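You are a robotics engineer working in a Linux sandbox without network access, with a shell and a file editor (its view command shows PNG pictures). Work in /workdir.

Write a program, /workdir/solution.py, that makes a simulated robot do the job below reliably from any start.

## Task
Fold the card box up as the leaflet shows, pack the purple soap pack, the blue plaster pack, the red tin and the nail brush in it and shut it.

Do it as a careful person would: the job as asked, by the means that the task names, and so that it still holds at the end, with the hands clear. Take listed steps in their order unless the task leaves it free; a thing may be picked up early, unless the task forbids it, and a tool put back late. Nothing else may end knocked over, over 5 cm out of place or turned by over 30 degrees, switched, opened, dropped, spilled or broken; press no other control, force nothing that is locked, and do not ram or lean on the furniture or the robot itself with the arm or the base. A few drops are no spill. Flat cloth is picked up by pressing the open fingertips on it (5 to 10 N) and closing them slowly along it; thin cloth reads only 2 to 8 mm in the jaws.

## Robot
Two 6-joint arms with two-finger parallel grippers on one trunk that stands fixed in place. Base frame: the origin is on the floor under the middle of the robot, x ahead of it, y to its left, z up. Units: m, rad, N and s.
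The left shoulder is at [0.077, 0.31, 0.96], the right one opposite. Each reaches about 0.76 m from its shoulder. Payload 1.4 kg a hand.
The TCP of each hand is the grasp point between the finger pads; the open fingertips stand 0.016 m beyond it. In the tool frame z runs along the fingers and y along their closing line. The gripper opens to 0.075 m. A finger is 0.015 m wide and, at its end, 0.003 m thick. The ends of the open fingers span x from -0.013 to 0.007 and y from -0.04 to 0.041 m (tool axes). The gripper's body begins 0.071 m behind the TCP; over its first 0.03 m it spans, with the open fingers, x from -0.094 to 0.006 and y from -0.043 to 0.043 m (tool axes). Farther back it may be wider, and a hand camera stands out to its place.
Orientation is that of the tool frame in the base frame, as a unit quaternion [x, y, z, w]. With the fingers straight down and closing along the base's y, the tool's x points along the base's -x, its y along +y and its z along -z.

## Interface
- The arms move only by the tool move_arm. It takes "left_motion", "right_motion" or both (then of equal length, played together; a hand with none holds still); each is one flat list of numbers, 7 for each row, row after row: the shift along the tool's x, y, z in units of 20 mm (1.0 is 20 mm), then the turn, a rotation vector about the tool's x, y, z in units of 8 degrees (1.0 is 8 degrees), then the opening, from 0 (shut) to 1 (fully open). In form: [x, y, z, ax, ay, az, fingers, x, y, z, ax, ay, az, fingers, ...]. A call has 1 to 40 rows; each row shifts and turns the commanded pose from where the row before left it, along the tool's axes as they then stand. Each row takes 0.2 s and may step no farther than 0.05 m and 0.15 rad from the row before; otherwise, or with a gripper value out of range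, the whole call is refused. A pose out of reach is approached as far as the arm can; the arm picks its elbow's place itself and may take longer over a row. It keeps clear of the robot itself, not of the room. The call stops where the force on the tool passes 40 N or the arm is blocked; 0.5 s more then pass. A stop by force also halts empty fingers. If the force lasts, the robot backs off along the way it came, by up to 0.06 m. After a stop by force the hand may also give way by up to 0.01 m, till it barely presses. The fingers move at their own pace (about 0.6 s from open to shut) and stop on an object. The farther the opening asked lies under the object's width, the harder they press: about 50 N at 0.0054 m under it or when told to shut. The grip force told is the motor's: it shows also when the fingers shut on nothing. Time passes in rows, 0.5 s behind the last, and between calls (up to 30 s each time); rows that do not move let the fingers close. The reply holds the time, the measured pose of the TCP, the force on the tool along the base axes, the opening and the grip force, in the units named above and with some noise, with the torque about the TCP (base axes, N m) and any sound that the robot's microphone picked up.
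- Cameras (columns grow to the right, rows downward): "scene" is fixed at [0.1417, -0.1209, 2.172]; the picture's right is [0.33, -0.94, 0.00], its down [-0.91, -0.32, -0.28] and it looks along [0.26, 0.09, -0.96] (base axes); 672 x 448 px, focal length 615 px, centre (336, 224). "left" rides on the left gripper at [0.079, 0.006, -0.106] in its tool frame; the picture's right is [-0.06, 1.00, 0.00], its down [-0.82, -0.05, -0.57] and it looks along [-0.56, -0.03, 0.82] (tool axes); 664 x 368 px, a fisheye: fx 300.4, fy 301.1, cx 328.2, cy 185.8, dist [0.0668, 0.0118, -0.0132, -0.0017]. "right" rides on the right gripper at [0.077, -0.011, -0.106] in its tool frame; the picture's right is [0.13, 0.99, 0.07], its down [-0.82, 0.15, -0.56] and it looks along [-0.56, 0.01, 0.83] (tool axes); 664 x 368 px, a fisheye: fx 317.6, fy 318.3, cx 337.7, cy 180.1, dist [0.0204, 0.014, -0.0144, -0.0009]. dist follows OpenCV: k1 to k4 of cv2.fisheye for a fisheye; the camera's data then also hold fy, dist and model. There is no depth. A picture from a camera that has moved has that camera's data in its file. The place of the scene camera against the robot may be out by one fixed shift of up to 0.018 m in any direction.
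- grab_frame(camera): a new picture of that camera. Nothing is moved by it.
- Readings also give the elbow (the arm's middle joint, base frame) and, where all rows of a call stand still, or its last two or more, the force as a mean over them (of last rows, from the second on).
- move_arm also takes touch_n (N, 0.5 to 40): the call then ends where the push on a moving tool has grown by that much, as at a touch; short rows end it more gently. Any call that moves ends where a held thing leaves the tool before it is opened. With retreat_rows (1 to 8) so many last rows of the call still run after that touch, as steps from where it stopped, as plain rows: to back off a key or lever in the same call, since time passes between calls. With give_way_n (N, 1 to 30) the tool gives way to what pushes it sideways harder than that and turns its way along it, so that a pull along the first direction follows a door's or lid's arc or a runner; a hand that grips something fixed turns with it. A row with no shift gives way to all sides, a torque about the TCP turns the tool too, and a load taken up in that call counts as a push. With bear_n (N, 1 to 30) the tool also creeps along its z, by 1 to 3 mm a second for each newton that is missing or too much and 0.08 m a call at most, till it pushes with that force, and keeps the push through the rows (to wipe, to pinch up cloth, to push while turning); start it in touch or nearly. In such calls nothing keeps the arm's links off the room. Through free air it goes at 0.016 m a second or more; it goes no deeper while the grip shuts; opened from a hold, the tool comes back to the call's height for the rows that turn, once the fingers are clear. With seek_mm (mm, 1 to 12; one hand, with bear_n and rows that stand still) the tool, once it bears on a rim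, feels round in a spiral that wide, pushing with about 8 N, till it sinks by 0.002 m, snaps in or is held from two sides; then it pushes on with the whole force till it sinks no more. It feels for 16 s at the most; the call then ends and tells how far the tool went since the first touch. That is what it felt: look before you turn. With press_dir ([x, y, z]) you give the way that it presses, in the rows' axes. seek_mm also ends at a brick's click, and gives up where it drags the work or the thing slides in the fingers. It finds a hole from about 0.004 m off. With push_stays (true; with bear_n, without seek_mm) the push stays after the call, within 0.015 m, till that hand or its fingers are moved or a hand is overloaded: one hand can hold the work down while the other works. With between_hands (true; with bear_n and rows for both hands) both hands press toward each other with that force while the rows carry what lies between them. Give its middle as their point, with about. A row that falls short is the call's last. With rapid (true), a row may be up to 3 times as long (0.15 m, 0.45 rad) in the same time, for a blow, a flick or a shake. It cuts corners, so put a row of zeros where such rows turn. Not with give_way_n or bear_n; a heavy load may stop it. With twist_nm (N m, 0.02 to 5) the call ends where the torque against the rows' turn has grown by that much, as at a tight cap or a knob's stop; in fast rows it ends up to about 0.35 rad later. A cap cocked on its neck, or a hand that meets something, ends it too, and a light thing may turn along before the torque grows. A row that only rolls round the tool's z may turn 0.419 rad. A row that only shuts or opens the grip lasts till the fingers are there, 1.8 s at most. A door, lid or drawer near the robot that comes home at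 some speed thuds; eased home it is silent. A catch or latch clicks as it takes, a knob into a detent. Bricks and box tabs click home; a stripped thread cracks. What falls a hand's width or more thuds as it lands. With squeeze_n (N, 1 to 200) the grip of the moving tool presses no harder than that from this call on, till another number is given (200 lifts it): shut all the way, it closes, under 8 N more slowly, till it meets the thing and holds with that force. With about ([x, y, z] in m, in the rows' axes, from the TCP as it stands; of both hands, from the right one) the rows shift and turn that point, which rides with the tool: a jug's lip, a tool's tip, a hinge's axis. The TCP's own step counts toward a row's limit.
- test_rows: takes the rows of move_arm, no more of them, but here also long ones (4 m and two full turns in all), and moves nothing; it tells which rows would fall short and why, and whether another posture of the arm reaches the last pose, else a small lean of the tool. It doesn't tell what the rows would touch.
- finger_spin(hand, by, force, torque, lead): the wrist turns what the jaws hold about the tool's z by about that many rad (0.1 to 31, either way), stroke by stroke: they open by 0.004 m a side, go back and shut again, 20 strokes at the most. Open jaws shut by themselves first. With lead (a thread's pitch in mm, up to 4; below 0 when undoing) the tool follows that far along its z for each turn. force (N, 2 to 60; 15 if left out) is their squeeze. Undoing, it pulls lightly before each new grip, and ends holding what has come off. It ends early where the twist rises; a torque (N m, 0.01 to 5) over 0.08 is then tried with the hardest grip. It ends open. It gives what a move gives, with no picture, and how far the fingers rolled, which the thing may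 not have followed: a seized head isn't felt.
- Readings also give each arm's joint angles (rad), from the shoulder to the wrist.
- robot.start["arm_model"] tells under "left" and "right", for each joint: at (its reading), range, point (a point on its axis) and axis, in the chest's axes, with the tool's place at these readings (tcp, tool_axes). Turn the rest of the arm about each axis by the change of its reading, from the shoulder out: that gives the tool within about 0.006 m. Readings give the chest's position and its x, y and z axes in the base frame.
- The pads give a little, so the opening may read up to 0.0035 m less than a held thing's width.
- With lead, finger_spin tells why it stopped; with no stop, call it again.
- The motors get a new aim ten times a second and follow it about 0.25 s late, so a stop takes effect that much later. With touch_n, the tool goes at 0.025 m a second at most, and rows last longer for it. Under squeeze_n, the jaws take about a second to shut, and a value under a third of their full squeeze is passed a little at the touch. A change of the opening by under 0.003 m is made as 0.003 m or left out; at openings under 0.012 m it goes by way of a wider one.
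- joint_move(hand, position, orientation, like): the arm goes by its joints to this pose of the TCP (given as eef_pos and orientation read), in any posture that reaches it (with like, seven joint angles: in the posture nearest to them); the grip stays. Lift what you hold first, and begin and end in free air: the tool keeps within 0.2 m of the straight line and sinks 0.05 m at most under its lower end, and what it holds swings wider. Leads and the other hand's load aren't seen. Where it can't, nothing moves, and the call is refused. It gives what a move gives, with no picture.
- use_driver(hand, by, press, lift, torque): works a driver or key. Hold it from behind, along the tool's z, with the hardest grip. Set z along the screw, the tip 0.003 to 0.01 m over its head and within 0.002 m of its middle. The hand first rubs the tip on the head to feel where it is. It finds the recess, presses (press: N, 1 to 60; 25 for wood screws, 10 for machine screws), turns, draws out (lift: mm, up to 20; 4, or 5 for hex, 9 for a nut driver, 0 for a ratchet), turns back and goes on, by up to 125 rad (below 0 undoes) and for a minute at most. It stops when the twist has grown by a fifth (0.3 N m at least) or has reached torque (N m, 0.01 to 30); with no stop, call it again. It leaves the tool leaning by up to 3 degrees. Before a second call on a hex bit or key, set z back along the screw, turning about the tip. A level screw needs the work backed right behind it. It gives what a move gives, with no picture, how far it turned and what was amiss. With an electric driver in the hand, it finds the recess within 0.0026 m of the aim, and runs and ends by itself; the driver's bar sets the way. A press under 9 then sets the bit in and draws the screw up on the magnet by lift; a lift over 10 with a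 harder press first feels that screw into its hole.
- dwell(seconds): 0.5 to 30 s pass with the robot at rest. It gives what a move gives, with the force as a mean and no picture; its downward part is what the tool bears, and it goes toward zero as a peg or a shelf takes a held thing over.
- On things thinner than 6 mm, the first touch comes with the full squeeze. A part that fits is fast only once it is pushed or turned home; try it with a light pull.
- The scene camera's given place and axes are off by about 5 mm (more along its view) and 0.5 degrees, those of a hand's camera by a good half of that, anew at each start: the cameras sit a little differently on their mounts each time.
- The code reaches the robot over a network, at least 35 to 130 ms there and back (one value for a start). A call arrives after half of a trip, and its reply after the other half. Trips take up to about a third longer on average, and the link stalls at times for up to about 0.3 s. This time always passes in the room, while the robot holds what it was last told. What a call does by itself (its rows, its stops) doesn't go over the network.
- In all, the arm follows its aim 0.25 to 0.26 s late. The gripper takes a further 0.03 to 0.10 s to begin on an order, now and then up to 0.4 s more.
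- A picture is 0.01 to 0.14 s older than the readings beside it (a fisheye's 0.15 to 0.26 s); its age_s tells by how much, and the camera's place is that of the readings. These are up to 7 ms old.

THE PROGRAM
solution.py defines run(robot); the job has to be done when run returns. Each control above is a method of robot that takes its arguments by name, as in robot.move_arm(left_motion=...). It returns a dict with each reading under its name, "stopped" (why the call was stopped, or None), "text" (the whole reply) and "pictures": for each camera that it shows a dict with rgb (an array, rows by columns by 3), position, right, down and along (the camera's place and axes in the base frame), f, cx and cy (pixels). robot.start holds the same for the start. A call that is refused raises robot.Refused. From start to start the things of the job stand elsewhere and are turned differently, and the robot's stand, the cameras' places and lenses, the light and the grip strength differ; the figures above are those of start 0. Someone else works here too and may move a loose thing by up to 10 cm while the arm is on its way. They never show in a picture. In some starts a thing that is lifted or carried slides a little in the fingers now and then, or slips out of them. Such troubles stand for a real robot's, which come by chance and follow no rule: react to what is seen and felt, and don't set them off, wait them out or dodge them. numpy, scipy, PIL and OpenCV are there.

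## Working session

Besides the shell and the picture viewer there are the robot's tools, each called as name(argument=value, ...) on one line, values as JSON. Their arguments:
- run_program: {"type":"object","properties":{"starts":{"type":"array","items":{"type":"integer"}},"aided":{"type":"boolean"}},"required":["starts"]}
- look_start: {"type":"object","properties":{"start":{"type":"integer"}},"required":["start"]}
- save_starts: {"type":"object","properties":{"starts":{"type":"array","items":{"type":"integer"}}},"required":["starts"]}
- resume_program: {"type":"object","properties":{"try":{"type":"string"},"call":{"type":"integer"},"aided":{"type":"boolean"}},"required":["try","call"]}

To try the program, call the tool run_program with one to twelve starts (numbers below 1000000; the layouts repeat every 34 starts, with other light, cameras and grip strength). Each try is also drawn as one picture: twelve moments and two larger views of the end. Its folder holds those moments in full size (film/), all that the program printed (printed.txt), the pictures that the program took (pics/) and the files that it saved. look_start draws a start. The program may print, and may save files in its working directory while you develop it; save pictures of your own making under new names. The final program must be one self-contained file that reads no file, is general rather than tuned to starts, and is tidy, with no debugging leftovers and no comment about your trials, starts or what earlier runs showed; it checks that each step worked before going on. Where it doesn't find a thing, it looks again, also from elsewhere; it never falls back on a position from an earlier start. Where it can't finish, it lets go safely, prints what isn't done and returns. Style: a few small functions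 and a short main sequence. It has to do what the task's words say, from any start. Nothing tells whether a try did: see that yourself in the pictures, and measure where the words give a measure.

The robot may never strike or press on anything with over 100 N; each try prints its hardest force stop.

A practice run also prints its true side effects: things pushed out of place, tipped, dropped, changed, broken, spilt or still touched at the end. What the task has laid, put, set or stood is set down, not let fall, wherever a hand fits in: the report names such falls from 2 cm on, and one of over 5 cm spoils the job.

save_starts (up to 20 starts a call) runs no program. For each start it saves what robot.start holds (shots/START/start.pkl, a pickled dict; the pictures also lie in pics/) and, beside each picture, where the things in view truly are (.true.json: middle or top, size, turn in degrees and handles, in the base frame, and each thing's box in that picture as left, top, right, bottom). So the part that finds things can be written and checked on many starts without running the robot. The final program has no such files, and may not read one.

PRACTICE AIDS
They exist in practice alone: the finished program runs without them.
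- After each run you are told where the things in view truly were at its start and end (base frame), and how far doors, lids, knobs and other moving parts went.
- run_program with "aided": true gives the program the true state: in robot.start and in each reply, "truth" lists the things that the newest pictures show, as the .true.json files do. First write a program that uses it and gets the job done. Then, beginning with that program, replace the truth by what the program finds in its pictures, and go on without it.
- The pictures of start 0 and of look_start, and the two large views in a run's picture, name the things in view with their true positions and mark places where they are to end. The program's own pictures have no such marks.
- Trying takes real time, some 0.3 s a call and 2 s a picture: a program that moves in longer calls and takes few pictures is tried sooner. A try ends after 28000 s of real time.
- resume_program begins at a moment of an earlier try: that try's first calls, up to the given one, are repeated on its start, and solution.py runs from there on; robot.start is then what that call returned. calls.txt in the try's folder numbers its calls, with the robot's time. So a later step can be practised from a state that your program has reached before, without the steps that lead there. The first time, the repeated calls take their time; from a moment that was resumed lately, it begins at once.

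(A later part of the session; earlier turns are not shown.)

```bash
cd /workdir/dev; cat src/70_fold.py
```

```text
# ---------------------------------------------------------------- folding

PIN = 5  # how far from the crease the inner finger pins a panel


def astride(name, along, slant, flip):
    """Poses with the jaws across a crease: inner fingertip at (u, z) from it, that wide open, tilted inward."""
    style = turn(X, slant) @ turn(Z, -90 * flip) @ DOWN
    return lambda u, z, width, tilt: CREASE[name] @ shift(u, along, z) @ turn(-Y, tilt) @ shift(width / 2) @ style


def on_face(radius, angle):
    return radius * cos(angle) - HALF * sin(angle), radius * sin(angle) + HALF * cos(angle)


def meet_edge(bench, arm, name, pose, flip, u, z, width, tilt):
    """Slide the outer fingertip in along the table, a little past (u, z), where it meets the panel's edge and nudges the blank."""
    out = (bench.place @ CREASE[name])[:3, 0]

    def at(back, up, force):
        return step(bench.place @ pose(u + back, z + up, -width, tilt), width, force, flip * width / 2)

    arm.move(at(14, 14, 0 * Z))
    arm.move(at(14, 0, 0 * Z), at(14, 0, -3.5 * Z), pace=5)
    bench.place = shift(z=(arm.tip(arm.joints) - arm.target)[2, 3]) @ bench.place
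    arm.move(at(12, 0, -0.7 * Z), at(-6, 0, -0.7 * (Z + out)), pace=5)
    arm.insist(-out)
    gone = (carry(arm.tip(arm.joints), flip * width / 2 * Y) - carry(bench.place @ CREASE[name], u * X)) @ out
    bench.place = shift(*gone * out) @ bench.place


def crack(bench, arm, name, pose, flip, most):
    """Pin a flat panel by its crease with one finger, clamp its edge with the other and rock it, till it stays up a little."""
    span, rest = DEPTH[name] - PIN, bench.angles[name]

    def at(tilt, width, jaw, force):
        lever = -flip * width * (0.5 if tilt > -1 else 0.1)
        return step(bench.place @ pose(*on_face(PIN, tilt + 3), width, tilt), jaw, -force * Z, lever)

    def check():
        if arm.width < span * cos(rest) - 9:
            raise Trouble("the fingers lost the card's edge")

    meet_edge(bench, arm, name, pose, flip, DEPTH[name], -HALF, span + 2, -8)
    arm.move(at(-3, span, span + 2, 13), pace=2)
    arm.grip(0, 12)
    check()
    arm.move(*(at(tilt, arm.width, 0, 13) for tilt in np.linspace(0, most, 4)), pace=3)
    check()
    rest, arm.jaw = springs_to(most + 3) + 2, arm.width
    arm.move(at(rest + 2, arm.width, arm.width - 3, 8), pace=6)
    arm.move(at(rest, span + 5, span + 5, 7), at(-3, span + 5, span + 5, 7), pace=6, squeeze_n=200)
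    bench.angles[name] = rest


def scoop(bench, arm, name, pose, flip):
    """Close the jaws on a panel that is off the table, which stands it up between them. Gives the tips' height on it."""
    depth, angle = DEPTH[name], bench.angles[name]
    radius = max(PIN, depth - 17 / sin(angle + 3))
    width, bite = (depth - radius) * cos(angle + 3) + 3 * sin(angle), (depth - radius) * sin(angle + 3)

    def at(radius, angle, width, jaw, force, up=0):
        return step(bench.place @ shift(z=up) @ pose(*on_face(radius, angle), width, -3), jaw, -force * Z, -flip * width / 3)

    arm.move(at(radius, angle, width + 10, width + 10, 5), at(radius, angle, width, max(width - 3, 14), 7), pace=5)
    for widths in np.array_split(np.linspace(width - 3, 3, 9)[1:], 3):
        arm.move(*(at(depth - np.hypot(bite, w + 2), atan(bite, w + 2) - 3, w, w * (w > 12), 6) for w in widths), pace=3)
    return depth - bite


def take_wall(bench, names, to=None):
    """Grip one of these walls, flat or leaning outward: so that it can be tilted far in, or be led to that place."""

    def way(name, along, slant, flip, tilt):
        pose = astride(name, along * OUTLINE[name][:, 1].min(), slant, flip)
        last = pose(*on_face(34, 90 + tilt), 3, tilt) if to is None else inverse(bench.place) @ to @ pose(0, 60, 3, 0)
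        return [pose(6, HALF, 50, -3), pose(6, 60, 50, 0), pose(3, 6, 42, tilt * (bench.angles[name] < 10)), last, pose(22, 14, 46, -9)]

    options = product(names, (-0.2, 0, 0.2) if names[0] in WINGS else (-0.5, 0, 0.5), (0,), (1, -1), (30, 38, 46, 54))
    arm, option = bench.choose(options, way, [dict.fromkeys(names, 0)] * 3, lambda *o: abs(o[1]) + abs(o[2]) / 30 - o[4] / 2,
                               may_slide=to is None, fingers=False)
    name, along, slant, flip, tilt = option
    pose = astride(name, along * OUTLINE[name][:, 1].min(), slant, flip)
    bench.park(arm.other)
    bench.travel(arm, bench.place @ pose(0, 70, 50, 0), 50)
    bench.look(arm)
    if bench.angles[name] < 10:
        crack(bench, arm, name, pose, flip, tilt)
    radius = scoop(bench, arm, name, pose, flip)
    return arm, name, inverse(CREASE[name] @ turn(-Y, 90)) @ pose(-HALF, radius, 3, 0), tilt


SLANTS = (-30, -15, 0, 15, 30)


def lead(bench, arm, name, grip, states, force=-4 * Z):
    """Lead a gripped panel through these states, with this force on it."""
    for state in states:
        arm.move(step(bench.frames(state, bench.place)[name] @ grip, 0, bench.place[:3, :3] @ force), pace=5)
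    bench.angles |= states[-1]


def release(arm, back=40, jaw=30):
    arm.move(step(arm.target, jaw), step(arm.target @ shift(z=-back), jaw), pace=8)


def fold_wall(bench, name):
    arm, _, grip, tilt = take_wall(bench, [name])
    lead(bench, arm, name, grip, [{name: 90 + tilt * share} for share in (0, 0.3, 0.7, 1, 0.7, 0.3, 0)])
    release(arm)
    bench.look(arm)


def flatten(bench, name, most=168, dwell=0):
    """Plough a standing wall over and press it down, so that it springs back to upright."""
    depth, rest, crease = DEPTH[name], bench.angles[name], CREASE[name]
    course = np.linspace(rest, most, 9)

    def stroke(along, heading, slope, slant):
        """Poses and forces in the crease's frame; the side of the fingers that meets the wall overhangs by slope."""
        flank = atan(max(0.95 * cos(heading), 0) + 0.2 * abs(sin(heading)), 1)
        style = turn(Y, flank - slope) @ turn(X, slant) @ turn(Z, 180 + heading) @ DOWN
        for angle in course:
            tip = depth * ray(angle) - 17 * ray(max(angle, 90 + slope)) + 5 * ray(angle - 90) + along * Y
            aslant = max(0, 105 + slope - angle)
            moment = strain(name, angle, rest)
            yield shift(*tip) @ style, ray(angle + 90 + aslant) * moment / ((depth - 17 * (aslant < 10)) * cos(min(aslant, 70)))

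    def way(*option):
        tips = [crease @ tip for tip, _ in stroke(*option)][::2]
        return tips + [shift(*12 * crease[:3, 0] + up * Z) @ tips[0] for up in (0, 45)]

    states = [(tipped("back", bench.angles["back"]) if name in WINGS else {}) | {name: angle} for angle in course[::2]]
    options = product((0, 15 * name[1]) if name in WINGS else (-25, 25), range(-120, 121, 20), (25, 40), (-25, 0, 25))
    arm, option = bench.choose(options, way, states, lambda _, heading, slope, slant: abs(heading) / 30 - slope / 15 + abs(slant) / 12,
                               [bench.lid_arm()] * (name in WINGS), fingers=False)
    middle = carry(crease, (-110, option[0], 0))[:2]
    spots = sorted(product((-50, 0, 50), (-40, 0, 40, 110, 170, 210, 250)), key=lambda spot: length(spot - middle))
    if name in WINGS:
        spots = [spot for spot in spots if spot[1] > 150]
    bench.hold(arm, way(*option), spots[:9], states, 1.5 * (bench.place @ crease)[:3, 0] - 12 * Z)
    bench.travel(arm, bench.place @ way(*option)[-1], 0)
    bench.look(arm)
    at = bench.place @ crease
    path = [step(at @ tip, 0, at[:3, :3] @ force) for tip, force in stroke(*option)]
    arm.move(step(bench.place @ way(*option)[-2], 0))
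    arm.move(*path, pace=7)
    if dwell:
        arm.insist(at[:3, :3] @ ray(most + 76))
        bench.robot.dwell(seconds=dwell)
    back = [tip for (tip, _, _), angle in zip(path, course) if angle > 65][::-1]
    arm.move(*(step(tip, 0) for tip in back), step(shift(*10 * at[:3, 0] + 50 * Z) @ back[-1], 0), pace=12)
    bench.let_go(arm)
    bench.look(arm)


BLADE = np.array([(x, y * t, -h) for h, t, xs in ((0, 2, (6, -5)), (20, 5.5, (6, -24))) for x in xs for y in (1, -1)])


def spots_near(point):
    return sorted(product((-50, 0, 50), (-160, -110, -40, 0, 40, 110, 170, 210, 250)), key=lambda spot: length(spot - point[:2]))


def fold_ear(bench, name, most=140):
    """Sweep an ear round with the shut fingers, while the other hand pins the blank."""
    _, s, end = name
    rest = bench.angles[name]
    course = np.linspace(rest, most, 9)

    def stroke(heading, follow, toward, lean):
        for angle in course:
            ear = bench.frames({name: angle})[name]
            normal = ear[:3, 2]
            style = turn((-sin(toward), cos(toward), 0), lean) @ turn(Z, 90 * end + heading + follow * s * end * (angle - 90)) @ DOWN
            blade = carry(style, BLADE)
            tip = carry(ear, (40, -s * end * 38, -HALF)) - blade.mean(0) - normal * ((blade - blade.mean(0)) @ normal).max()
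            yield shift(*tip) @ style, normal * (angle - max(rest, springs_to(angle))) / 45

    def way(*option):
        tips = [tip for tip, _ in stroke(*option)][::2]
        return tips + [shift(*-14 * bench.frames()[name][:3, 2] * (1, 1, 0) + up * Z) @ tips[0] for up in (0, 45)]

    states = [{name: angle} for angle in course[::2]]
    leans = [(0, 0), *product(range(0, 360, 45), (15, 30))]
    options = [(heading, follow, *lean) for heading, follow, lean in product(range(-90, 91, 30), (0, 0.6), leans)]
    arm, option = bench.choose(options, way, states, lambda heading, follow, _, lean: abs(heading) / 15 - 3 * follow + lean / 8, fingers=False)
    bench.hold(arm, way(*option), spots_near(bench.frames()[name][:3, 3]), states, -12 * Z)
    bench.travel(arm, bench.place @ way(*option)[-1], 0)
    bench.look(arm)
    path = [step(bench.place @ tip, 0, bench.place[:3, :3] @ force) for tip, force in stroke(*option)]
    arm.move(step(bench.place @ way(*option)[-2], 0))
    arm.move(*path, pace=7)
    arm.move(*(step(tip, 0) for tip, _, _ in path[:4:-1]), step(shift(z=50) @ path[4][0], 0), pace=12)
    bench.let_go(arm)
    bench.look(arm)


ROLL = ("front", "rim", "inner")


def ray(angle):
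    return np.array([cos(angle), 0, sin(angle)])


def roll_front(bench):
    """One finger raises the front wall and rolls it over the ears, then the jaws pinch the two layers together."""
    crease, rest = CREASE["front"], [bench.angles[name] for name in ROLL]
    stages = [(*rest, -55, 0, 0), (70, rest[1], rest[2], -55, 0.7, 0.5), (84, rest[1], rest[2], -45, 0.8, 1.5), (80, 62, 45, -35, -1, 2.5),
              (78, 68, 57, None, -1, 4), (80, 72, 70, None, -1, 3), (83, 72, 83, None, 0, 0), (86, 72, 96, None, 1, -1), (90, 72, 108, None, 2, -1)]

    def stroke(along, slant, flip):
        pose = astride("front", along, slant, flip)
        for *angles, tilt, inward, down in stages:
            face = inverse(crease) @ bench.frames(dict(zip(ROLL, angles)))["inner"]
            tip, width = carry(face, (33, 0, -HALF)), 55
            if tilt is None:
                span = 22 * ray(angles[0]) + HALF * X - tip
                width, tilt = length(span), min(atan(span[2], span[0]), angles[0] - 90)
            yield pose(tip[0], tip[2], width, tilt), width, crease[:3, :3] @ (-inward, 0, -down)

    def way(*option):
        tips = [point[0] for point in stroke(*option)]
        return tips + [shift(*crease[:3, :3] @ (out, 0, up)) @ tips[0] for out, up in ((35, 0), (55, 50))]

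    arm, option = bench.choose(product((0,), (-40, -20, 0, 20, 40), (1, -1)), way, [dict(zip(ROLL, stage)) for stage in stages],
                               lambda along, slant, flip: abs(slant) / 5, may_slide=False, fingers=False)
    bench.hold(arm, way(*option), [(0, y) for y in (30, 45, 60)], [{}], -2 * bench.place[:3, 1] - 12 * Z)
    bench.travel(arm, bench.place @ way(*option)[-1], 50)
    bench.look(arm)
    arm.move(step(bench.place @ way(*option)[-2], 50))
    inward = bench.place[:3, 1]
    for k, (tip, width, force) in enumerate(stroke(*option)):
        arm.move(step(bench.place @ tip, width * (width > 12), bench.place[:3, :3] @ force, -option[2] * width / 2), pace=5, squeeze_n=30)
        if arm.width < 1:
            raise Trouble("the fingers slid off the wall")
        if k > 1:
            arm.insist(inward, 3, 2)
            arm.insist(-inward, 3, 2)
    deep = bench.place @ astride("front", *option)(-8, 8, 10, -2)
    arm.move(step(arm.tip(arm.joints), 17, 2 * inward))
    arm.move(step(deep, 17, 2 * inward - 5 * Z), pace=5)
    arm.insist(-Z)
    arm.grip(0, 12)
    arm.move(step(arm.tip(arm.joints), 0, -5 * Z))
    bench.lift(arm.other)
    bench.hold(arm, [inverse(bench.place) @ deep], [(x, -77, 55) for x in (-50, 50, -65, 65, -80, 80)], [dict.fromkeys(PARENT, 0)], -5 * Z, False)
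    for force in (8, 11, 14, 17, 20):
        arm.other.move(step(arm.other.target, 2, -force * Z))
    arm.grip(0, 30)
    arm.move(step(arm.target, 0, -5 * Z))
    bench.robot.grab_frame(camera=arm.side)
    release(arm, 75)
    bench.let_go(arm)
    bench.look(arm)


def clasp(radius, along, slant, flip):
    """The hand's pose, in a panel's frame, when it grips that panel by its faces."""
    return shift(radius, along) @ turn(Y, 90) @ turn(X, slant) @ turn(Z, -90 * flip) @ DOWN


def tipped(name, angle):
    """The blank rolled up about this crease, with the crease's panel flat on the table."""
    return {name: angle, "tipped": CREASE[name] @ turn(Y, angle) @ inverse(CREASE[name])}


def take(bench, names, bite, alongs, course, mosts, arms=None, may_slide=True, ahead=0):
    """Grip one of these panels so that it can be led through the states course(most), for the first of mosts in reach.
    Jaws that come turned ahead of the panel fold it that far as they shut."""
    depth = DEPTH[names[0]]
    entry = shift(depth - bite / 2 / cos(ahead)) @ turn(-Y, ahead) @ shift(bite / 2 - depth)
    away, jaw = shift(z=-bite - 25), 36 + bite * sin(ahead) / cos(ahead)

    def way(name, *style):
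        tips = frames[name] @ clasp(depth - bite, *style)
        return [*tips, *(tips[[0, -1]] @ away)]

    options = [option for option in product(names, alongs, range(-80, 81, 10), (1, -1)) if option[2] * option[3] <= 50 - ahead / 3]
    for most in mosts:
        frames = {name: np.array([bench.frames()[name] @ entry] + [bench.frames(state)[name] for state in course(most)]) for name in names}
        if bench.scores(np.array([way(*option) for option in options]), [{}] + course(most), bench.place, arms, fingers=False).max() >= CLEAR:
            break
    arm, option = bench.choose(options, way, [{}] + course(most), lambda *o: abs(o[2]) / 15, arms, may_slide, fingers=False)
    name, grip = option[0], clasp(depth - bite, *option[1:4])
    bench.park(arm.other)
    bench.travel(arm, bench.frames(place=bench.place)[name] @ entry @ grip @ away, jaw)
    bench.look(arm)
    arm.move(step(bench.frames(place=bench.place)[name] @ entry @ grip, jaw), pace=12)

    def lead(*points):
        """Each point is a state, with a force to press on the table with and the place for that."""
        if arm.jaw:
            arm.grip(0)
        arm.move(*(step(bench.frames(state, bench.place)[name] @ grip, 0, -force * Z, at=carry(bench.place, at))
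                   for state, force, at in points), pace=7)

    def drop():
        release(arm, bite + 25)
        bench.park(arm)
        bench.look(arm)

    return arm, most, lead, drop


def tip_over(bench, name, mosts, at):
    """Take the blank by a side and roll it onto a flat panel, which creases that."""

    def course(most):
        return [tipped(name, angle) for angle in np.linspace(0, most, 6)]

    _, most, lead, drop = take(bench, SIDES, 36, (-30, 0, 30), course, mosts)
    lead(*((state, 3, at) for state in course(most)[1:]))
    bench.robot.dwell(seconds=10)
    lead(*((state, 1, 0 * X) for state in course(most)[::-1]))
    bench.angles[name] = springs_to(most)
    drop()


def slide(bench, place):
    """Take the blank by a side wall and slide it to another place."""
    states = [{"tipped": blend(np.eye(4), inverse(bench.place) @ place, share)} for share in np.linspace(0, 1, 4)]
    _, _, lead, drop = take(bench, SIDES, 30, (-30, 0, 30), lambda _: states, [0], may_slide=False)
    lead(*((state, 1, state["tipped"][:3, 3]) for state in states))
    bench.place = place
    drop()


def curl_rim(bench):
    """Twist the inner wall, which stands out into the air, with the front wall nearly on the table."""
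    rest = bench.angles["front"]

    def course(most):
        return [{"front": low, "rim": angle} for low, angle in ((rest, 0), (25, 45), (15, 90), (15, most), (20, springs_to(most)), (rest - 12, springs_to(most)))]

    arm, most, lead, drop = take(bench, ["inner"], 52, (-25, 0, 25), course, (145, 130, 115))
    lead(*((state, 1, CREASE["front"][:3, 3]) for state in course(most)[1:4]))
    bench.robot.dwell(seconds=5)
    lead(*((state, 0, 0 * X) for state in course(most)[4:]))
    bench.angles |= course(most)[-1]
    drop()


def twist(bench, name, alongs, mosts):
    """Crease a panel of the raised lid by turning it in the jaws, while the other hand pins the bottom."""

    def course(most):
        return [{name: angle} for angle in (*np.linspace(50, most, 4), springs_to(most) + 5)]

    arm, most, lead, drop = take(bench, [name], 22, alongs, course, mosts, [bench.lid_arm()], ahead=50)
    bench.hold(arm, [inverse(bench.place) @ arm.target], [(0, 0), (0, -20), (0, -40)], [{}], -12 * Z, False)
    lead(*((state, 0, 0 * X) for state in course(most)))
    bench.angles |= course(most)[-1]
    drop()
    bench.let_go(arm)
```

```bash
cd /workdir/dev; cat src/75_pack.py src/78_shut.py aid.py b.sh v.sh dry.py e1.py
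```

```text
# ---------------------------------------------------------------- packing

SLOTS = {"brush": (-32, 46, 0), "tin": (52, 42, 0), "plasters": (38, -28, 0), "soap": (-42, -20, 90)}  # x, y and turn in the box
GENTLE = 8  # N of squeeze


def set_down(bench, name, goal):
    """Pick an item up and set it down at this place, given in the blank's frame."""
    item = bench.items[name]
    wide, snug = min(item.size[1] + 28, JAW), item.size[1] + 7
    shares, card = np.linspace(0, 1, 9), card_points(bench.frames())
    line = np.linspace((inverse(bench.place) @ item.place)[:2, 3], goal[:2, 3], 9)
    heights = [card[length(card[:, :2] - at) < 55 + length(line[1] - line[0]), 2].max(initial=30) + 15 for at in line]

    def way(start, end, lean, sway):
        grip = shift(z=7 + 30 * abs(sin(sway))) @ turn(X, sway) @ shift(z=6) @ turn(-Y, lean) @ shift(z=-6) @ DOWN
        tips = [inverse(bench.place) @ bench.items[name].place @ turn(Z, start) @ grip, goal @ turn(Z, end) @ grip]
        return tips + [shift(z=height) @ blend(*tips, share) for share, height in zip(shares, heights)]

    turns = range(0, 360, 60 if name == "tin" else 180)
    arm, option = bench.choose(product(turns, turns, range(-30, 51, 10), (-8, 0, 8)), way, [{}] * 11,
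                               lambda start, end, lean, sway: abs(lean) / 10 + abs(sway) / 3, may_slide=False, fingers=False)
    bench.park(arm.other)
    bench.travel(arm, bench.place @ way(*option)[2], wide)
    bench.look(arm)
    pick, drop, *flight = bench.place @ np.array(way(*option))
    arm.move(step(flight[0], wide), step(pick, wide), pace=15)
    arm.settle()
    arm.grip(0, GENTLE)
    if abs(arm.width - item.size[1]) > 10:
        raise Trouble(f"the {name} is not in the hand")
    arm.move(*(step(tip, 0) for tip in flight), pace=18)
    arm.settle()
    arm.move(step(drop, 0, -Z), pace=8)
    arm.grip(snug)
    arm.move(step(flight[-1], snug), pace=14)


# ---------------------------------------------------------------- shutting


def swing_lid(bench, first=True):
    """One hand braces the front wall. The other, wide open, pushes the back wall up with one finger and tips the lid over with the other."""
    arm, frames = bench.lid_arm(), bench.frames()
    lid = np.linspace(frames["lid"][:3, 3], frames["flap"][:3, 3])
    low = lid[-1, 2] < 125
    start = lid[-1, 1] - 30 if low else lid[lid[:, 2] < 125, 1].max() + 30
    states = [{"back": 90, "lid": angle} for angle in (30, 45, 58)]

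    def plough(lean, slant, flip):
        course = [(84, 35, lean, 73), (84, 35, 54, 73), (84, 35, 42, 73), (start + 25, 35, lean, 73)]
        course += [(start + back * low, z, lean, 73 * (not low)) for back, z in ((0, 35), (55, 35), (55, 100))]
        return [(shift(0, y, z) @ turn(Z, 90) @ turn(Y, tilt) @ turn(X, slant) @ shift(-jaw / 2) @ turn(Z, -90 * flip) @ DOWN, jaw)
                for y, z, tilt, jaw in course]

    def brace(lean, slant, heading):
        tip = shift(0, -86, 25) @ turn(Z, -90) @ turn(Y, lean) @ turn(X, slant) @ turn(Z, heading) @ DOWN
        return [tip] * len(states) + [shift(0, -20, up) @ tip for up in (0, 50)]

    _, option = bench.choose(product((62, 70), range(-40, 41, 20), (1, -1)), lambda *o: [tip for tip, _ in plough(*o)], states,
                             lambda lean, slant, flip: abs(slant) / 10 - lean / 3, [arm], fingers=False)
    stroke = plough(*option)
    _, option = bench.choose(product((35, 50), (-20, 0, 20), range(-180, 180, 30)), brace, states, lambda lean, slant, heading: abs(slant) / 10,
                             [arm.other], False, fingers=False)
    *_, stop, before, over = brace(*option)
    if first:
        _, _, lead, _ = take(bench, ["front"], 34, (0,), lambda _: states[:1], [0], [arm.other], False)
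        lead(({}, 5, 0 * X))
    bench.travel(arm, bench.place @ stroke[-1][0], stroke[-1][1])
    bench.look(arm)
    back = bench.place[:3, 1]
    pushes = [step(bench.place @ tip, jaw, -3.5 * back) for tip, jaw in stroke[:3]]
    approach = [step(bench.place @ tip, jaw) for tip, jaw in stroke[:2:-1]]
    arm.move(*approach, pace=12)
    if first:
        arm.move(pushes[0], pace=8)
        bench.robot.dwell(seconds=20)
        arm.move(approach[-1], pace=12)
        release(arm.other, 60)
    bench.travel(arm.other, bench.place @ over, 0)
    arm.other.move(step(bench.place @ before, 0), step(bench.place @ stop, 0), pace=10)
    for push in pushes:
        together({arm: [push], arm.other: [step(bench.place @ stop, 0, 3 * back)]}, pace=6)
    bench.angles |= states[-1]
    together({arm: [step(arm.target, 73, -2 * Z)], arm.other: [step(bench.place @ stop, 0)]}, pace=6)
    arm.other.move(step(bench.place @ before, 0), step(bench.place @ over, 0), pace=10)


def tuck_flap(bench):
    """The free hand rests one fingertip on the lid, presses the flap in with the other and leads it down behind the front wall."""
    backstop, jaw, lean = bench.lid_arm(), 60, 28
    points = [(56, 35, 30), (62, 35, 0), (66, 6, 0), (72, 6, 0), (78, 6, 0), (80, 25, 0), (90, 35, 0), (90, 35, 50)]
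    states = [{"lid": lid} for lid, _, _ in points]

    def way(pitch, flip):
        hand = turn(-Y, 90 + lean) @ shift(z=jaw / 2 - HALF) @ clasp((jaw * sin(lean) - 2) / cos(lean), 0, 180 + pitch, flip)
        return [bench.frames({"back": 90, "lid": lid, "flap": 0})["flap"] @ shift(out, 0, -up) @ hand for lid, out, up in points]

    arm, option = bench.choose(product(range(-30, 31, 15), (1, -1)), way, states, lambda pitch, flip: abs(pitch) / 10,
                               [backstop.other], False, fingers=False)
    bench.travel(arm, bench.place @ way(*option)[0], jaw)
    bench.look(arm)
    back = bench.place[:3, 1]
    for tip, (lid, out, up) in zip(way(*option), points[:-1]):
        squeeze = 4 * (out < 10) * back
        together({arm: [step(bench.place @ tip, jaw, squeeze - (up == 0) * (lid - 58) / 8 * Z)], backstop: [step(backstop.target, 73, -squeeze)]}, pace=6)
        if lid == 66:
            arm.insist(back, 3, 3)
        bench.robot.grab_frame(camera=arm.side)
    arm.move(step(arm.target, jaw, -10 * Z))
    bench.robot.dwell(seconds=30)
    release(backstop, 60, 73)
    bench.let_go(backstop)

# ======== dev layer
import pickle,sys
class Tap:
    def __init__(s,robot): s._r=robot;s.start=robot.start;s.Refused=robot.Refused;s.log=[dict(name='start',kw={},r=s._strip(robot.start))];s.truth={};s._t(robot.start)
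    def _strip(s,r): return {k:({c:{a:b for a,b in p.items() if a!='rgb'} for c,p in v.items()} if k=='pictures' else v) for k,v in r.items()}
    def _t(s,r):
        s.fresh=r.get('truth',[])
        for t in r.get('truth',[]): s.truth[t['name'].replace('card box ','')]=t
    def __getattr__(s,n):
        def f(**kw):
            r=getattr(s._r,n)(**kw);s.log.append(dict(name=n,kw=kw,r=s._strip(r)));s._t(r)
            if n!='grab_frame':
              for l in r['text'].split('\n'):
                if l and not l.startswith(('left_','right_','chest','time_s','stops so far','left joints allow','right joints allow')): print('   >>',l[:200])
            return r
        return f
np.set_printoptions(suppress=True,precision=1,linewidth=220)
TN={'front':'front wall','rim':'wall top','inner':'inner wall','back':'back wall','lid':'lid','flap':'lid flap'}
for s,n in((1,'right'),(-1,'left')): TN.update({('side',s):n+' side',('wing',s):n+' lid wing',('ear',s,1):n+' back ear',('ear',s,-1):n+' front ear'})
AB={k:''.join(w[0] for w in v.split()) for k,v in TN.items()}
def I(v): return ','.join(str(int(round(x))) for x in v)
def true_angles(): return {k:TAP.truth.get(v,{'now':globals().get('DRY',{}).get(k,0)})['now'] for k,v in TN.items()}
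def box_true():
    t=TAP.truth['card box'];now={x['name'].replace('card box ',''):x for x in TAP.fresh}
    P={'left side':(-96.6,0),'right side':(96.6,0),'front wall':(0,-81.6),'back wall':(0,81.6)}
    a=np.array([(0,0)]+[P[k] for k in P if k in now]);c=1000*np.array([t['centre']]+[now[k]['pivot'] for k in P if k in now])
    x=least_squares(lambda x:np.r_[(carry(shift(x[0],x[1])@turn(Z,x[2]),np.c_[a,0*a[:,0]])-c)[:,:2].ravel(),x[2]-t['yaw']],[*c[0,:2],t['yaw']]).x
    return shift(x[0],x[1],BOXZ)@turn(Z,x[2])
BOXZ=742.5;LAST={};QUIET=('travel','lift','press')
def state(full=False):
    t=TAP.truth['card box'];now=dict(box=f"{I(1000*np.array(t['centre'][:2]))}/{t['yaw']:.0f}"+(f"t{t['tilt']}" if t['tilt'] else ''),**{AB[k]:int(round(v)) for k,v in true_angles().items()})
    out=' '.join(f'{k}={v}' for k,v in now.items() if (v if full else LAST.get(k,0)!=v));LAST.update(now);return f'#{len(TAP.log)-1+CALL0} '+out
_together=together
def together(p,**k):
    _together(p,**k);who=sys._getframe(1).f_code.co_name
    if who=='move': who=sys._getframe(2).f_code.co_name
    if who in QUIET: return
    B=inverse(BENCH.place);o=f"{who} {state()}"
    for a in p:
        T=B@a.tip(a.joints);o+=f" |{a.side[0]} {I(T[:3,3])} e{I((T-B@a.target)[:3,3])} F{I(B[:3,:3]@a.push())} w{a.width:.1f}"
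    print(o)
_choose=Bench.choose
def choose(b,*a,**k):
    r=_choose(b,*a,**k);print('CHOSE',sys._getframe(1).f_code.co_name,r[0].side,r[1]);return r
Bench.choose=choose
class FakeTable:
    def distance(s,p): return 640-p[...,0]+.3*(p[...,2]-742)
    def takes(s,frames,a,b): return 360<b[0,3] and max(carry(b@f,OUTLINE[k])[:,0].max() for k,f in frames.items())<625
def look(b,arm=None):
    b.place=box_true();b.angles|=true_angles()
    from types import SimpleNamespace as NS
    b.items={k:NS(place=shift(*1000*np.array(t['centre'][:2]),1000*t['foot_top_z'][0])@turn(Z,t['yaw']),size=1000*np.array(t['size'])) for k,n in dict(soap='purple soap pack',plasters='blue plaster pack',tin='red tin',brush='nail brush').items() for t in [TAP.truth.get(n)] if t}
CALL0=0
def aided(robot,call=0):
    global BENCH,CALL0
    CALL0=call;Bench.look=look;BENCH=b=Bench(robot);b.table=FakeTable();b.look()
    b.arms[0].error[:9]=0.8,0.35,1.09,0.39,-0.18,1.23,5.57,-0.74,4.74
    b.arms[1].error[:9]=0.64,0.1,0.86,-3.48,-2.13,1.67,-8.97,2.07,5.29
    if call:
        for a in b.arms:
            try: a.regain()
            except robot.Refused: a.adrift=True
        b.look()
    return b
def run(robot):
    global TAP
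    TAP=Tap(robot)
    try: main(TAP)
    except Exception:
        import traceback;print('\n'.join(l[:110] for l in traceback.format_exc().split('\n') if 'File' in l or 'Error' in l or 'Refused' in l or 'Trouble:' in l)[-600:])
    finally:
        if TAP.truth: print('END',state(True))
        pickle.dump(TAP.log,open('log.pkl','wb'));print(' '*3000)
#!/bin/bash
cd /workdir/dev; cat src/[1-7]*.py aid.py $1.py > ../solution.py; python3 dry.py 16 $2
#!/bin/bash
cd /workdir; dev/p.sh | cut -c1-260 | tail -${1:-70}; d=$(ls -dt runs/*/|head -1); python3 dev/mont.py 2 1 $(ls $d/pics/*.png 2>/dev/null| tail -${2:-1}) $(ls $d/film/*.png | tail -1)
"""ideal kinematic dry run of solution.py; prints only problems"""
import re,sys,pickle,json,glob,io,contextlib,os,time
exec(open('/workdir/solution.py').read())
n=sys.argv[1]
class Mock:
    Refused=ValueError
    def __init__(s):
        s.start=pickle.load(open(f'/workdir/shots/{n}/start.pkl','rb'))
        s.start['truth']=[t for f in glob.glob(f'/workdir/shots/{n}/pics/*.true.json') for t in json.load(open(f))['things']]
        if 'TRY' in globals():
            d=glob.glob(f'/workdir/runs/{TRY[0]}_*')[0];L=pickle.load(open(d+'/log.pkl','rb'))
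            last=int(re.findall(r'END #(\d+)',open(d+'/printed.txt').read())[0]);L=L[:len(L)-(last-TRY[1])]
            s.start=s.start|{k:v for k,v in L[-1]['r'].items() if k!='pictures'}|{'truth':list({t['name']:t for l in L for t in l['r'].get('truth',[])}.values())}
        s.T={h:tip_of(s.start,h)@inverse(TIP) for h in SIDE};s.r=dict(s.start);s.r['text']='';s.sq=200
    def move_arm(s,**kw):
        s.r=dict(s.r);s.sq=kw.get('squeeze_n',s.sq)
        for h in SIDE:
            for row in np.reshape(kw.get(h+'_motion',[]),(-1,7)):
                s.T[h]=s.T[h]@nudge(row[:3]*20,row[3:6]*8);s.r[h+'_width']=row[6]*.075 if s.sq>100 or row[6] else s.open-.026 if s.sq==8 else .042
                if row[6]: s.open=row[6]*.075
            j=solve_joints(h,s.T[h]@TIP)[0];g=SIDE[h]
            s.r[h+'_joint angles']=np.radians([-g*j[0],j[1],0,j[2]+90,j[3]+90,g*j[4]+90,g*j[5]]);s.r[h+'_eef_pos']=s.T[h][:3,3]/1e3;s.r[h+'_orientation']=Rotation.from_matrix(s.T[h][:3,:3]).as_quat()
        return s.r
    def dwell(s,**k): return s.r
    def test_rows(s,**k): return s.r
    def joint_move(s,hand,position,orientation,**k):
        s.T[hand]=nudge(np.array(position)*1e3,Rotation.from_quat(orientation).as_rotvec(degrees=True));return s.move_arm()
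    def grab_frame(s,camera): return s.start
_look=look
def look(b,arm=None):
    if b.place is None: _look(b);b.angles|=globals().get('DRY',{})
_slide=slide
def slide(b,p): _slide(b,p);b.place=p;print('SLID',I(p[:3,3]),round(atan(p[1,0],p[0,0])))
os.chdir('/tmp');o=io.StringIO();t0=time.time()
with contextlib.redirect_stdout(o): run(Mock())
t=o.getvalue()
if len(sys.argv)>2: print('\n'.join(l for l in t.split('\n') if l[:2] in('CH','SL','XX')))
print("DRY FAIL",t.strip()[-450:]) if "Error" in t or 'Trouble' in t else print("dry ok",round(time.time()-t0))
TRY=('067',573)
DRY=dict.fromkeys(SIDES+EARS+['front','rim','inner'],89)|{'back':87,'lid':82,'flap':92,WINGS[0]:101,WINGS[1]:97}
def main(robot):
    b=aided(robot,TRY[1]);w=b.lid_arm();a=w.other
    b.hold(w,[inverse(b.place)@w.target],[(0,-45,53)],[dict.fromkeys(PARENT,0)],-3*Z)
    for f in (5,8,12): a.move(step(a.target,2,-f*Z))
    robot.dwell(seconds=30)
    b.lift(a);robot.dwell(seconds=1);robot.grab_frame(camera=a.side);print('==',state(True))
    robot.dwell(seconds=30);robot.dwell(seconds=30);robot.grab_frame(camera=a.side);print('==',state(True))
    b.park()
```

```bash
cd /workdir/dev; cat cam0.py mont.py p.sh; cat cal2.py | head -60; ls ../shots | tr '\n' ' '; cd ..; python3 dev/mont.py 3 1 shots/{0,4,9,16,22,27}/pics/000_scene.png
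```

```text
import numpy as np,cv2
def project(c,P):
    d=P-c['position'];x=d@c['right'];y=d@c['down'];z=d@c['along']
    if 'dist' in c:
        r=np.hypot(x,y)+1e-12;t=np.arctan2(r,z);k=c['dist'];td=t*(1+k[0]*t**2+k[1]*t**4+k[2]*t**6+k[3]*t**8)
        return np.stack([c['cx']+c['f']*td*x/r,c['cy']+c['fy']*td*y/r],-1)
    z=np.maximum(z,1e-3)
    return np.stack([c['cx']+c['f']*x/z,c['cy']+c['f']*y/z],-1)
def ortho(c,P):
    uv=project(c,P).astype(np.float32)
    return cv2.remap(c['rgb'],uv[...,0],uv[...,1],cv2.INTER_CUBIC)
import sys,glob
from PIL import Image,ImageDraw
def mont(files,out,cols=2,scale=1.0,gamma=1.0):
    ims=[Image.open(f).convert('RGB') for f in files]
    w=int(max(i.width for i in ims)*scale);h=int(max(i.height for i in ims)*scale)
    M=Image.new('RGB',(w*cols,h*((len(ims)+cols-1)//cols)))
    for k,(i,f) in enumerate(zip(ims,files)):
        i=i.resize((int(i.width*scale),int(i.height*scale)),Image.LANCZOS).point(lambda v:int(255*(v/255)**gamma))
        ImageDraw.Draw(i).text((3,3),f.split('/')[-1],fill=(255,255,0))
        M.paste(i,((k%cols)*w,(k//cols)*h))
    M.save(out)
if __name__=='__main__':
    mont(sys.argv[3:],'/workdir/v/m.png',int(sys.argv[1]),float(sys.argv[2]),0.8)
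#!/bin/bash
d=$(ls -dt /workdir/runs/*/ | head -1); echo $d; tr -s ' ' < $d/printed.txt | sed 's/\[ /[/g'
from fit0 import *
exec(open('/workdir/dev/src/10_kin.py').read())
np.set_printoptions(suppress=True,precision=2,linewidth=200)
D=pickle.load(open(sys.argv[1]+'/cal.pkl','rb'));out={}
for h in D:
    def f(p):
        o=[]
        for a,T,x,ac in D[h]:
            a=np.degrees(a);M=pose(p[6:9])@link_frames(h,a+p[:6])[-1]@nudge(p[9:])@inverse(TIP);M0=link_frames(h,a)[-1]@inverse(TIP)
            o.append(np.r_[M[:3,3]-M0[:3,3]-x[:3]*1e3,3*(turn_of(M[:3,:3]@M0[:3,:3].T)-np.degrees(x[3:]))])
        return np.r_[np.ravel(o),p/np.r_[[3]*6,[4]*3,[2]*3,[.3]*3]]
    out[h]=[round(float(v),2) for v in least_squares(f,np.zeros(15),loss='soft_l1').x]
print('CAL=',out)
0 1 10 11 12 13 14 15 16 17 18 19 2 20 21 22 23 24 25 26 27 28 29 3 30 31 32 33 4 5 6 7 8 9 
```

View /workdir/v/m.png

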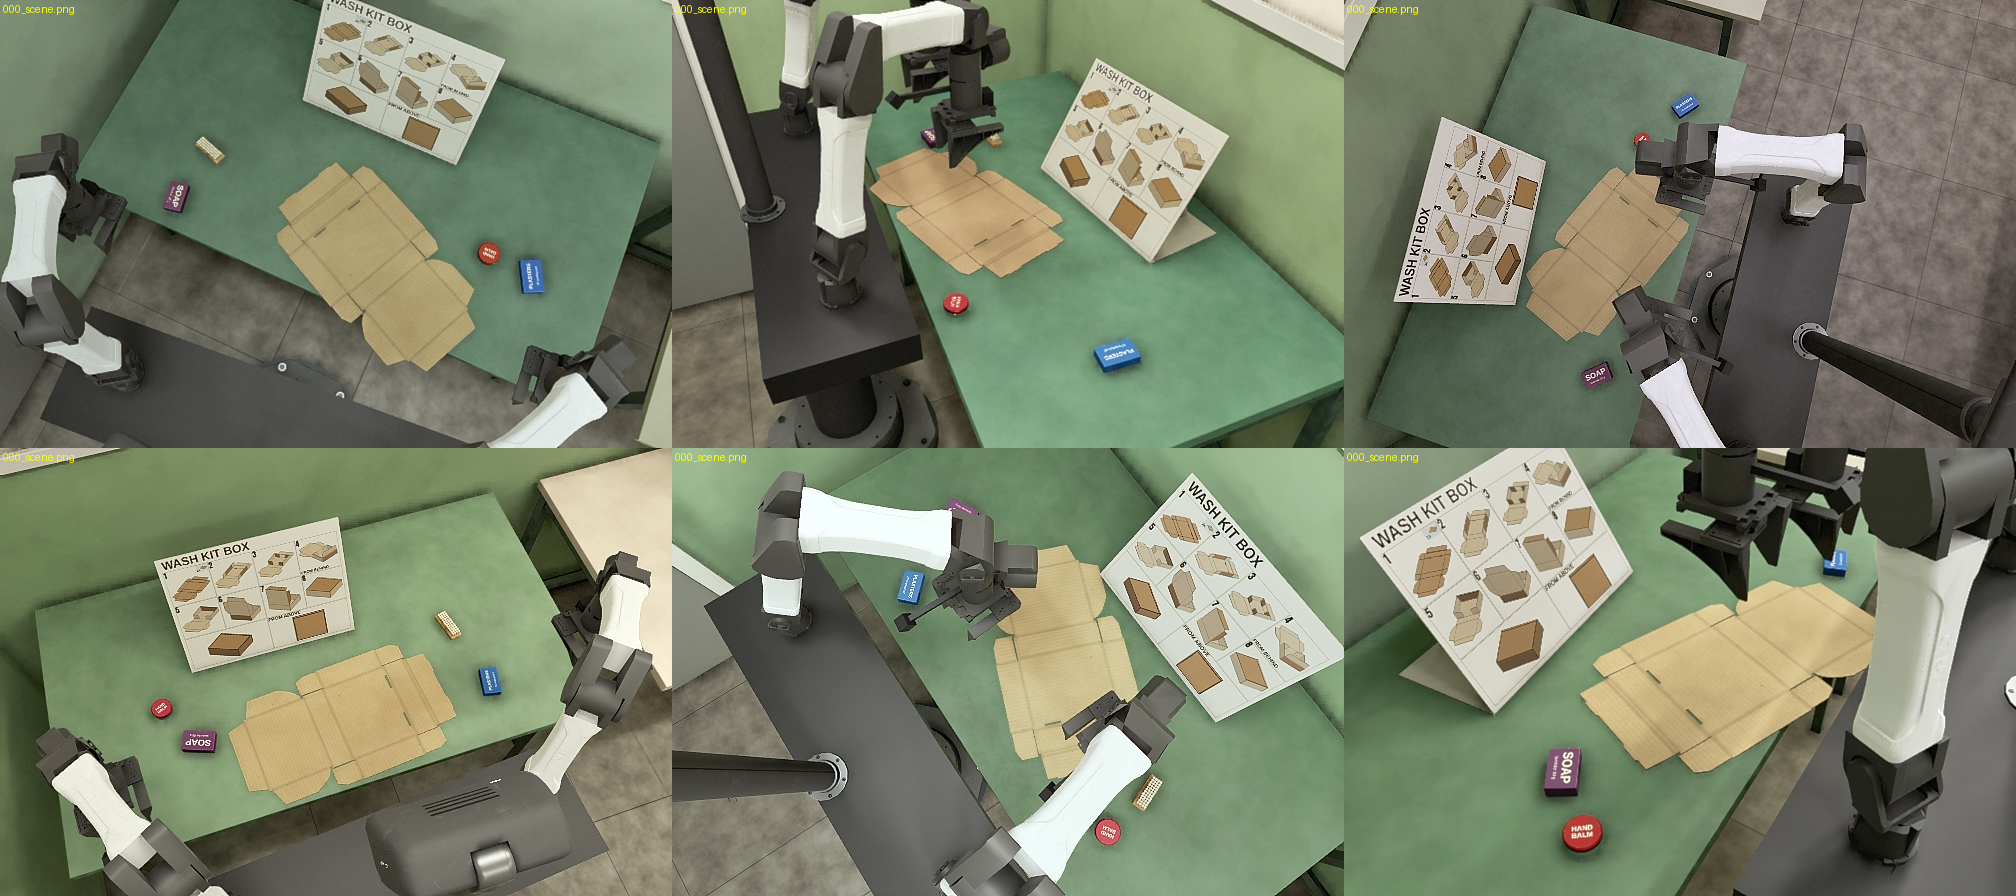

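```bash
cd /workdir; ls runs/06*/pics/* runs/05*/pics/* | grep png | tr '\n' ' '; python3 - <<'E'
import pickle,glob
L=pickle.load(open(glob.glob('/workdir/runs/068*')[0]+'/log.pkl','rb'))
for l in L:
    if l['name']=='grab_frame':
        print(list(l['r'].keys()));print({k:(v if k!='truth' else '') for k,v in l['r'].items()});break
E
```

```text
runs/054_start16/pics/255_scene.png runs/059_start16/pics/301_right.png runs/060_start16/pics/300_right.png runs/061_start16/pics/334_right.png runs/062_start16/pics/378_right.png runs/066_start16/pics/592_right.png runs/066_start16/pics/594_right.png runs/066_start16/pics/596_right.png runs/066_start16/pics/598_right.png runs/066_start16/pics/600_right.png runs/066_start16/pics/602_right.png runs/066_start16/pics/604_right.png runs/067_start16/pics/629_right.png runs/067_start16/pics/631_right.png runs/067_start16/pics/633_right.png runs/067_start16/pics/635_right.png runs/067_start16/pics/637_right.png runs/067_start16/pics/639_right.png runs/067_start16/pics/641_right.png runs/068_start16/pics/662_right.png runs/068_start16/pics/666_right.png ['stopped', 'text', 'taken', 'truth', 'pictures']
{'stopped': None, 'text': 'taken', 'taken': '', 'truth': '', 'pictures': {'right': {'position': array([ 0.3344, -0.1436,  0.977 ]), 'right': array([-0.5324,  0.8458,  0.0329]), 'down': array([0.7101, 0.4252, 0.5613]), 'along': array([ 0.4608,  0.3223, -0.827 ]), 'f': 304.9, 'cx': 344.3, 'cy': 173.0, 'fy': 305.6, 'dist': array([ 0.0092,  0.0097, -0.0105, -0.0017]), 'model': 'fisheye', 'age_s': 0.196}}}
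```

```bash
cd /workdir; python3 dev/mont.py 3 1 runs/054_start16/pics/255_scene.png runs/059_start16/pics/301_right.png runs/066_start16/pics/592_right.png runs/067_start16/pics/629_right.png runs/068_start16/pics/666_right.png shots/22/pics/000_left.png
```

```text
(no output)
```

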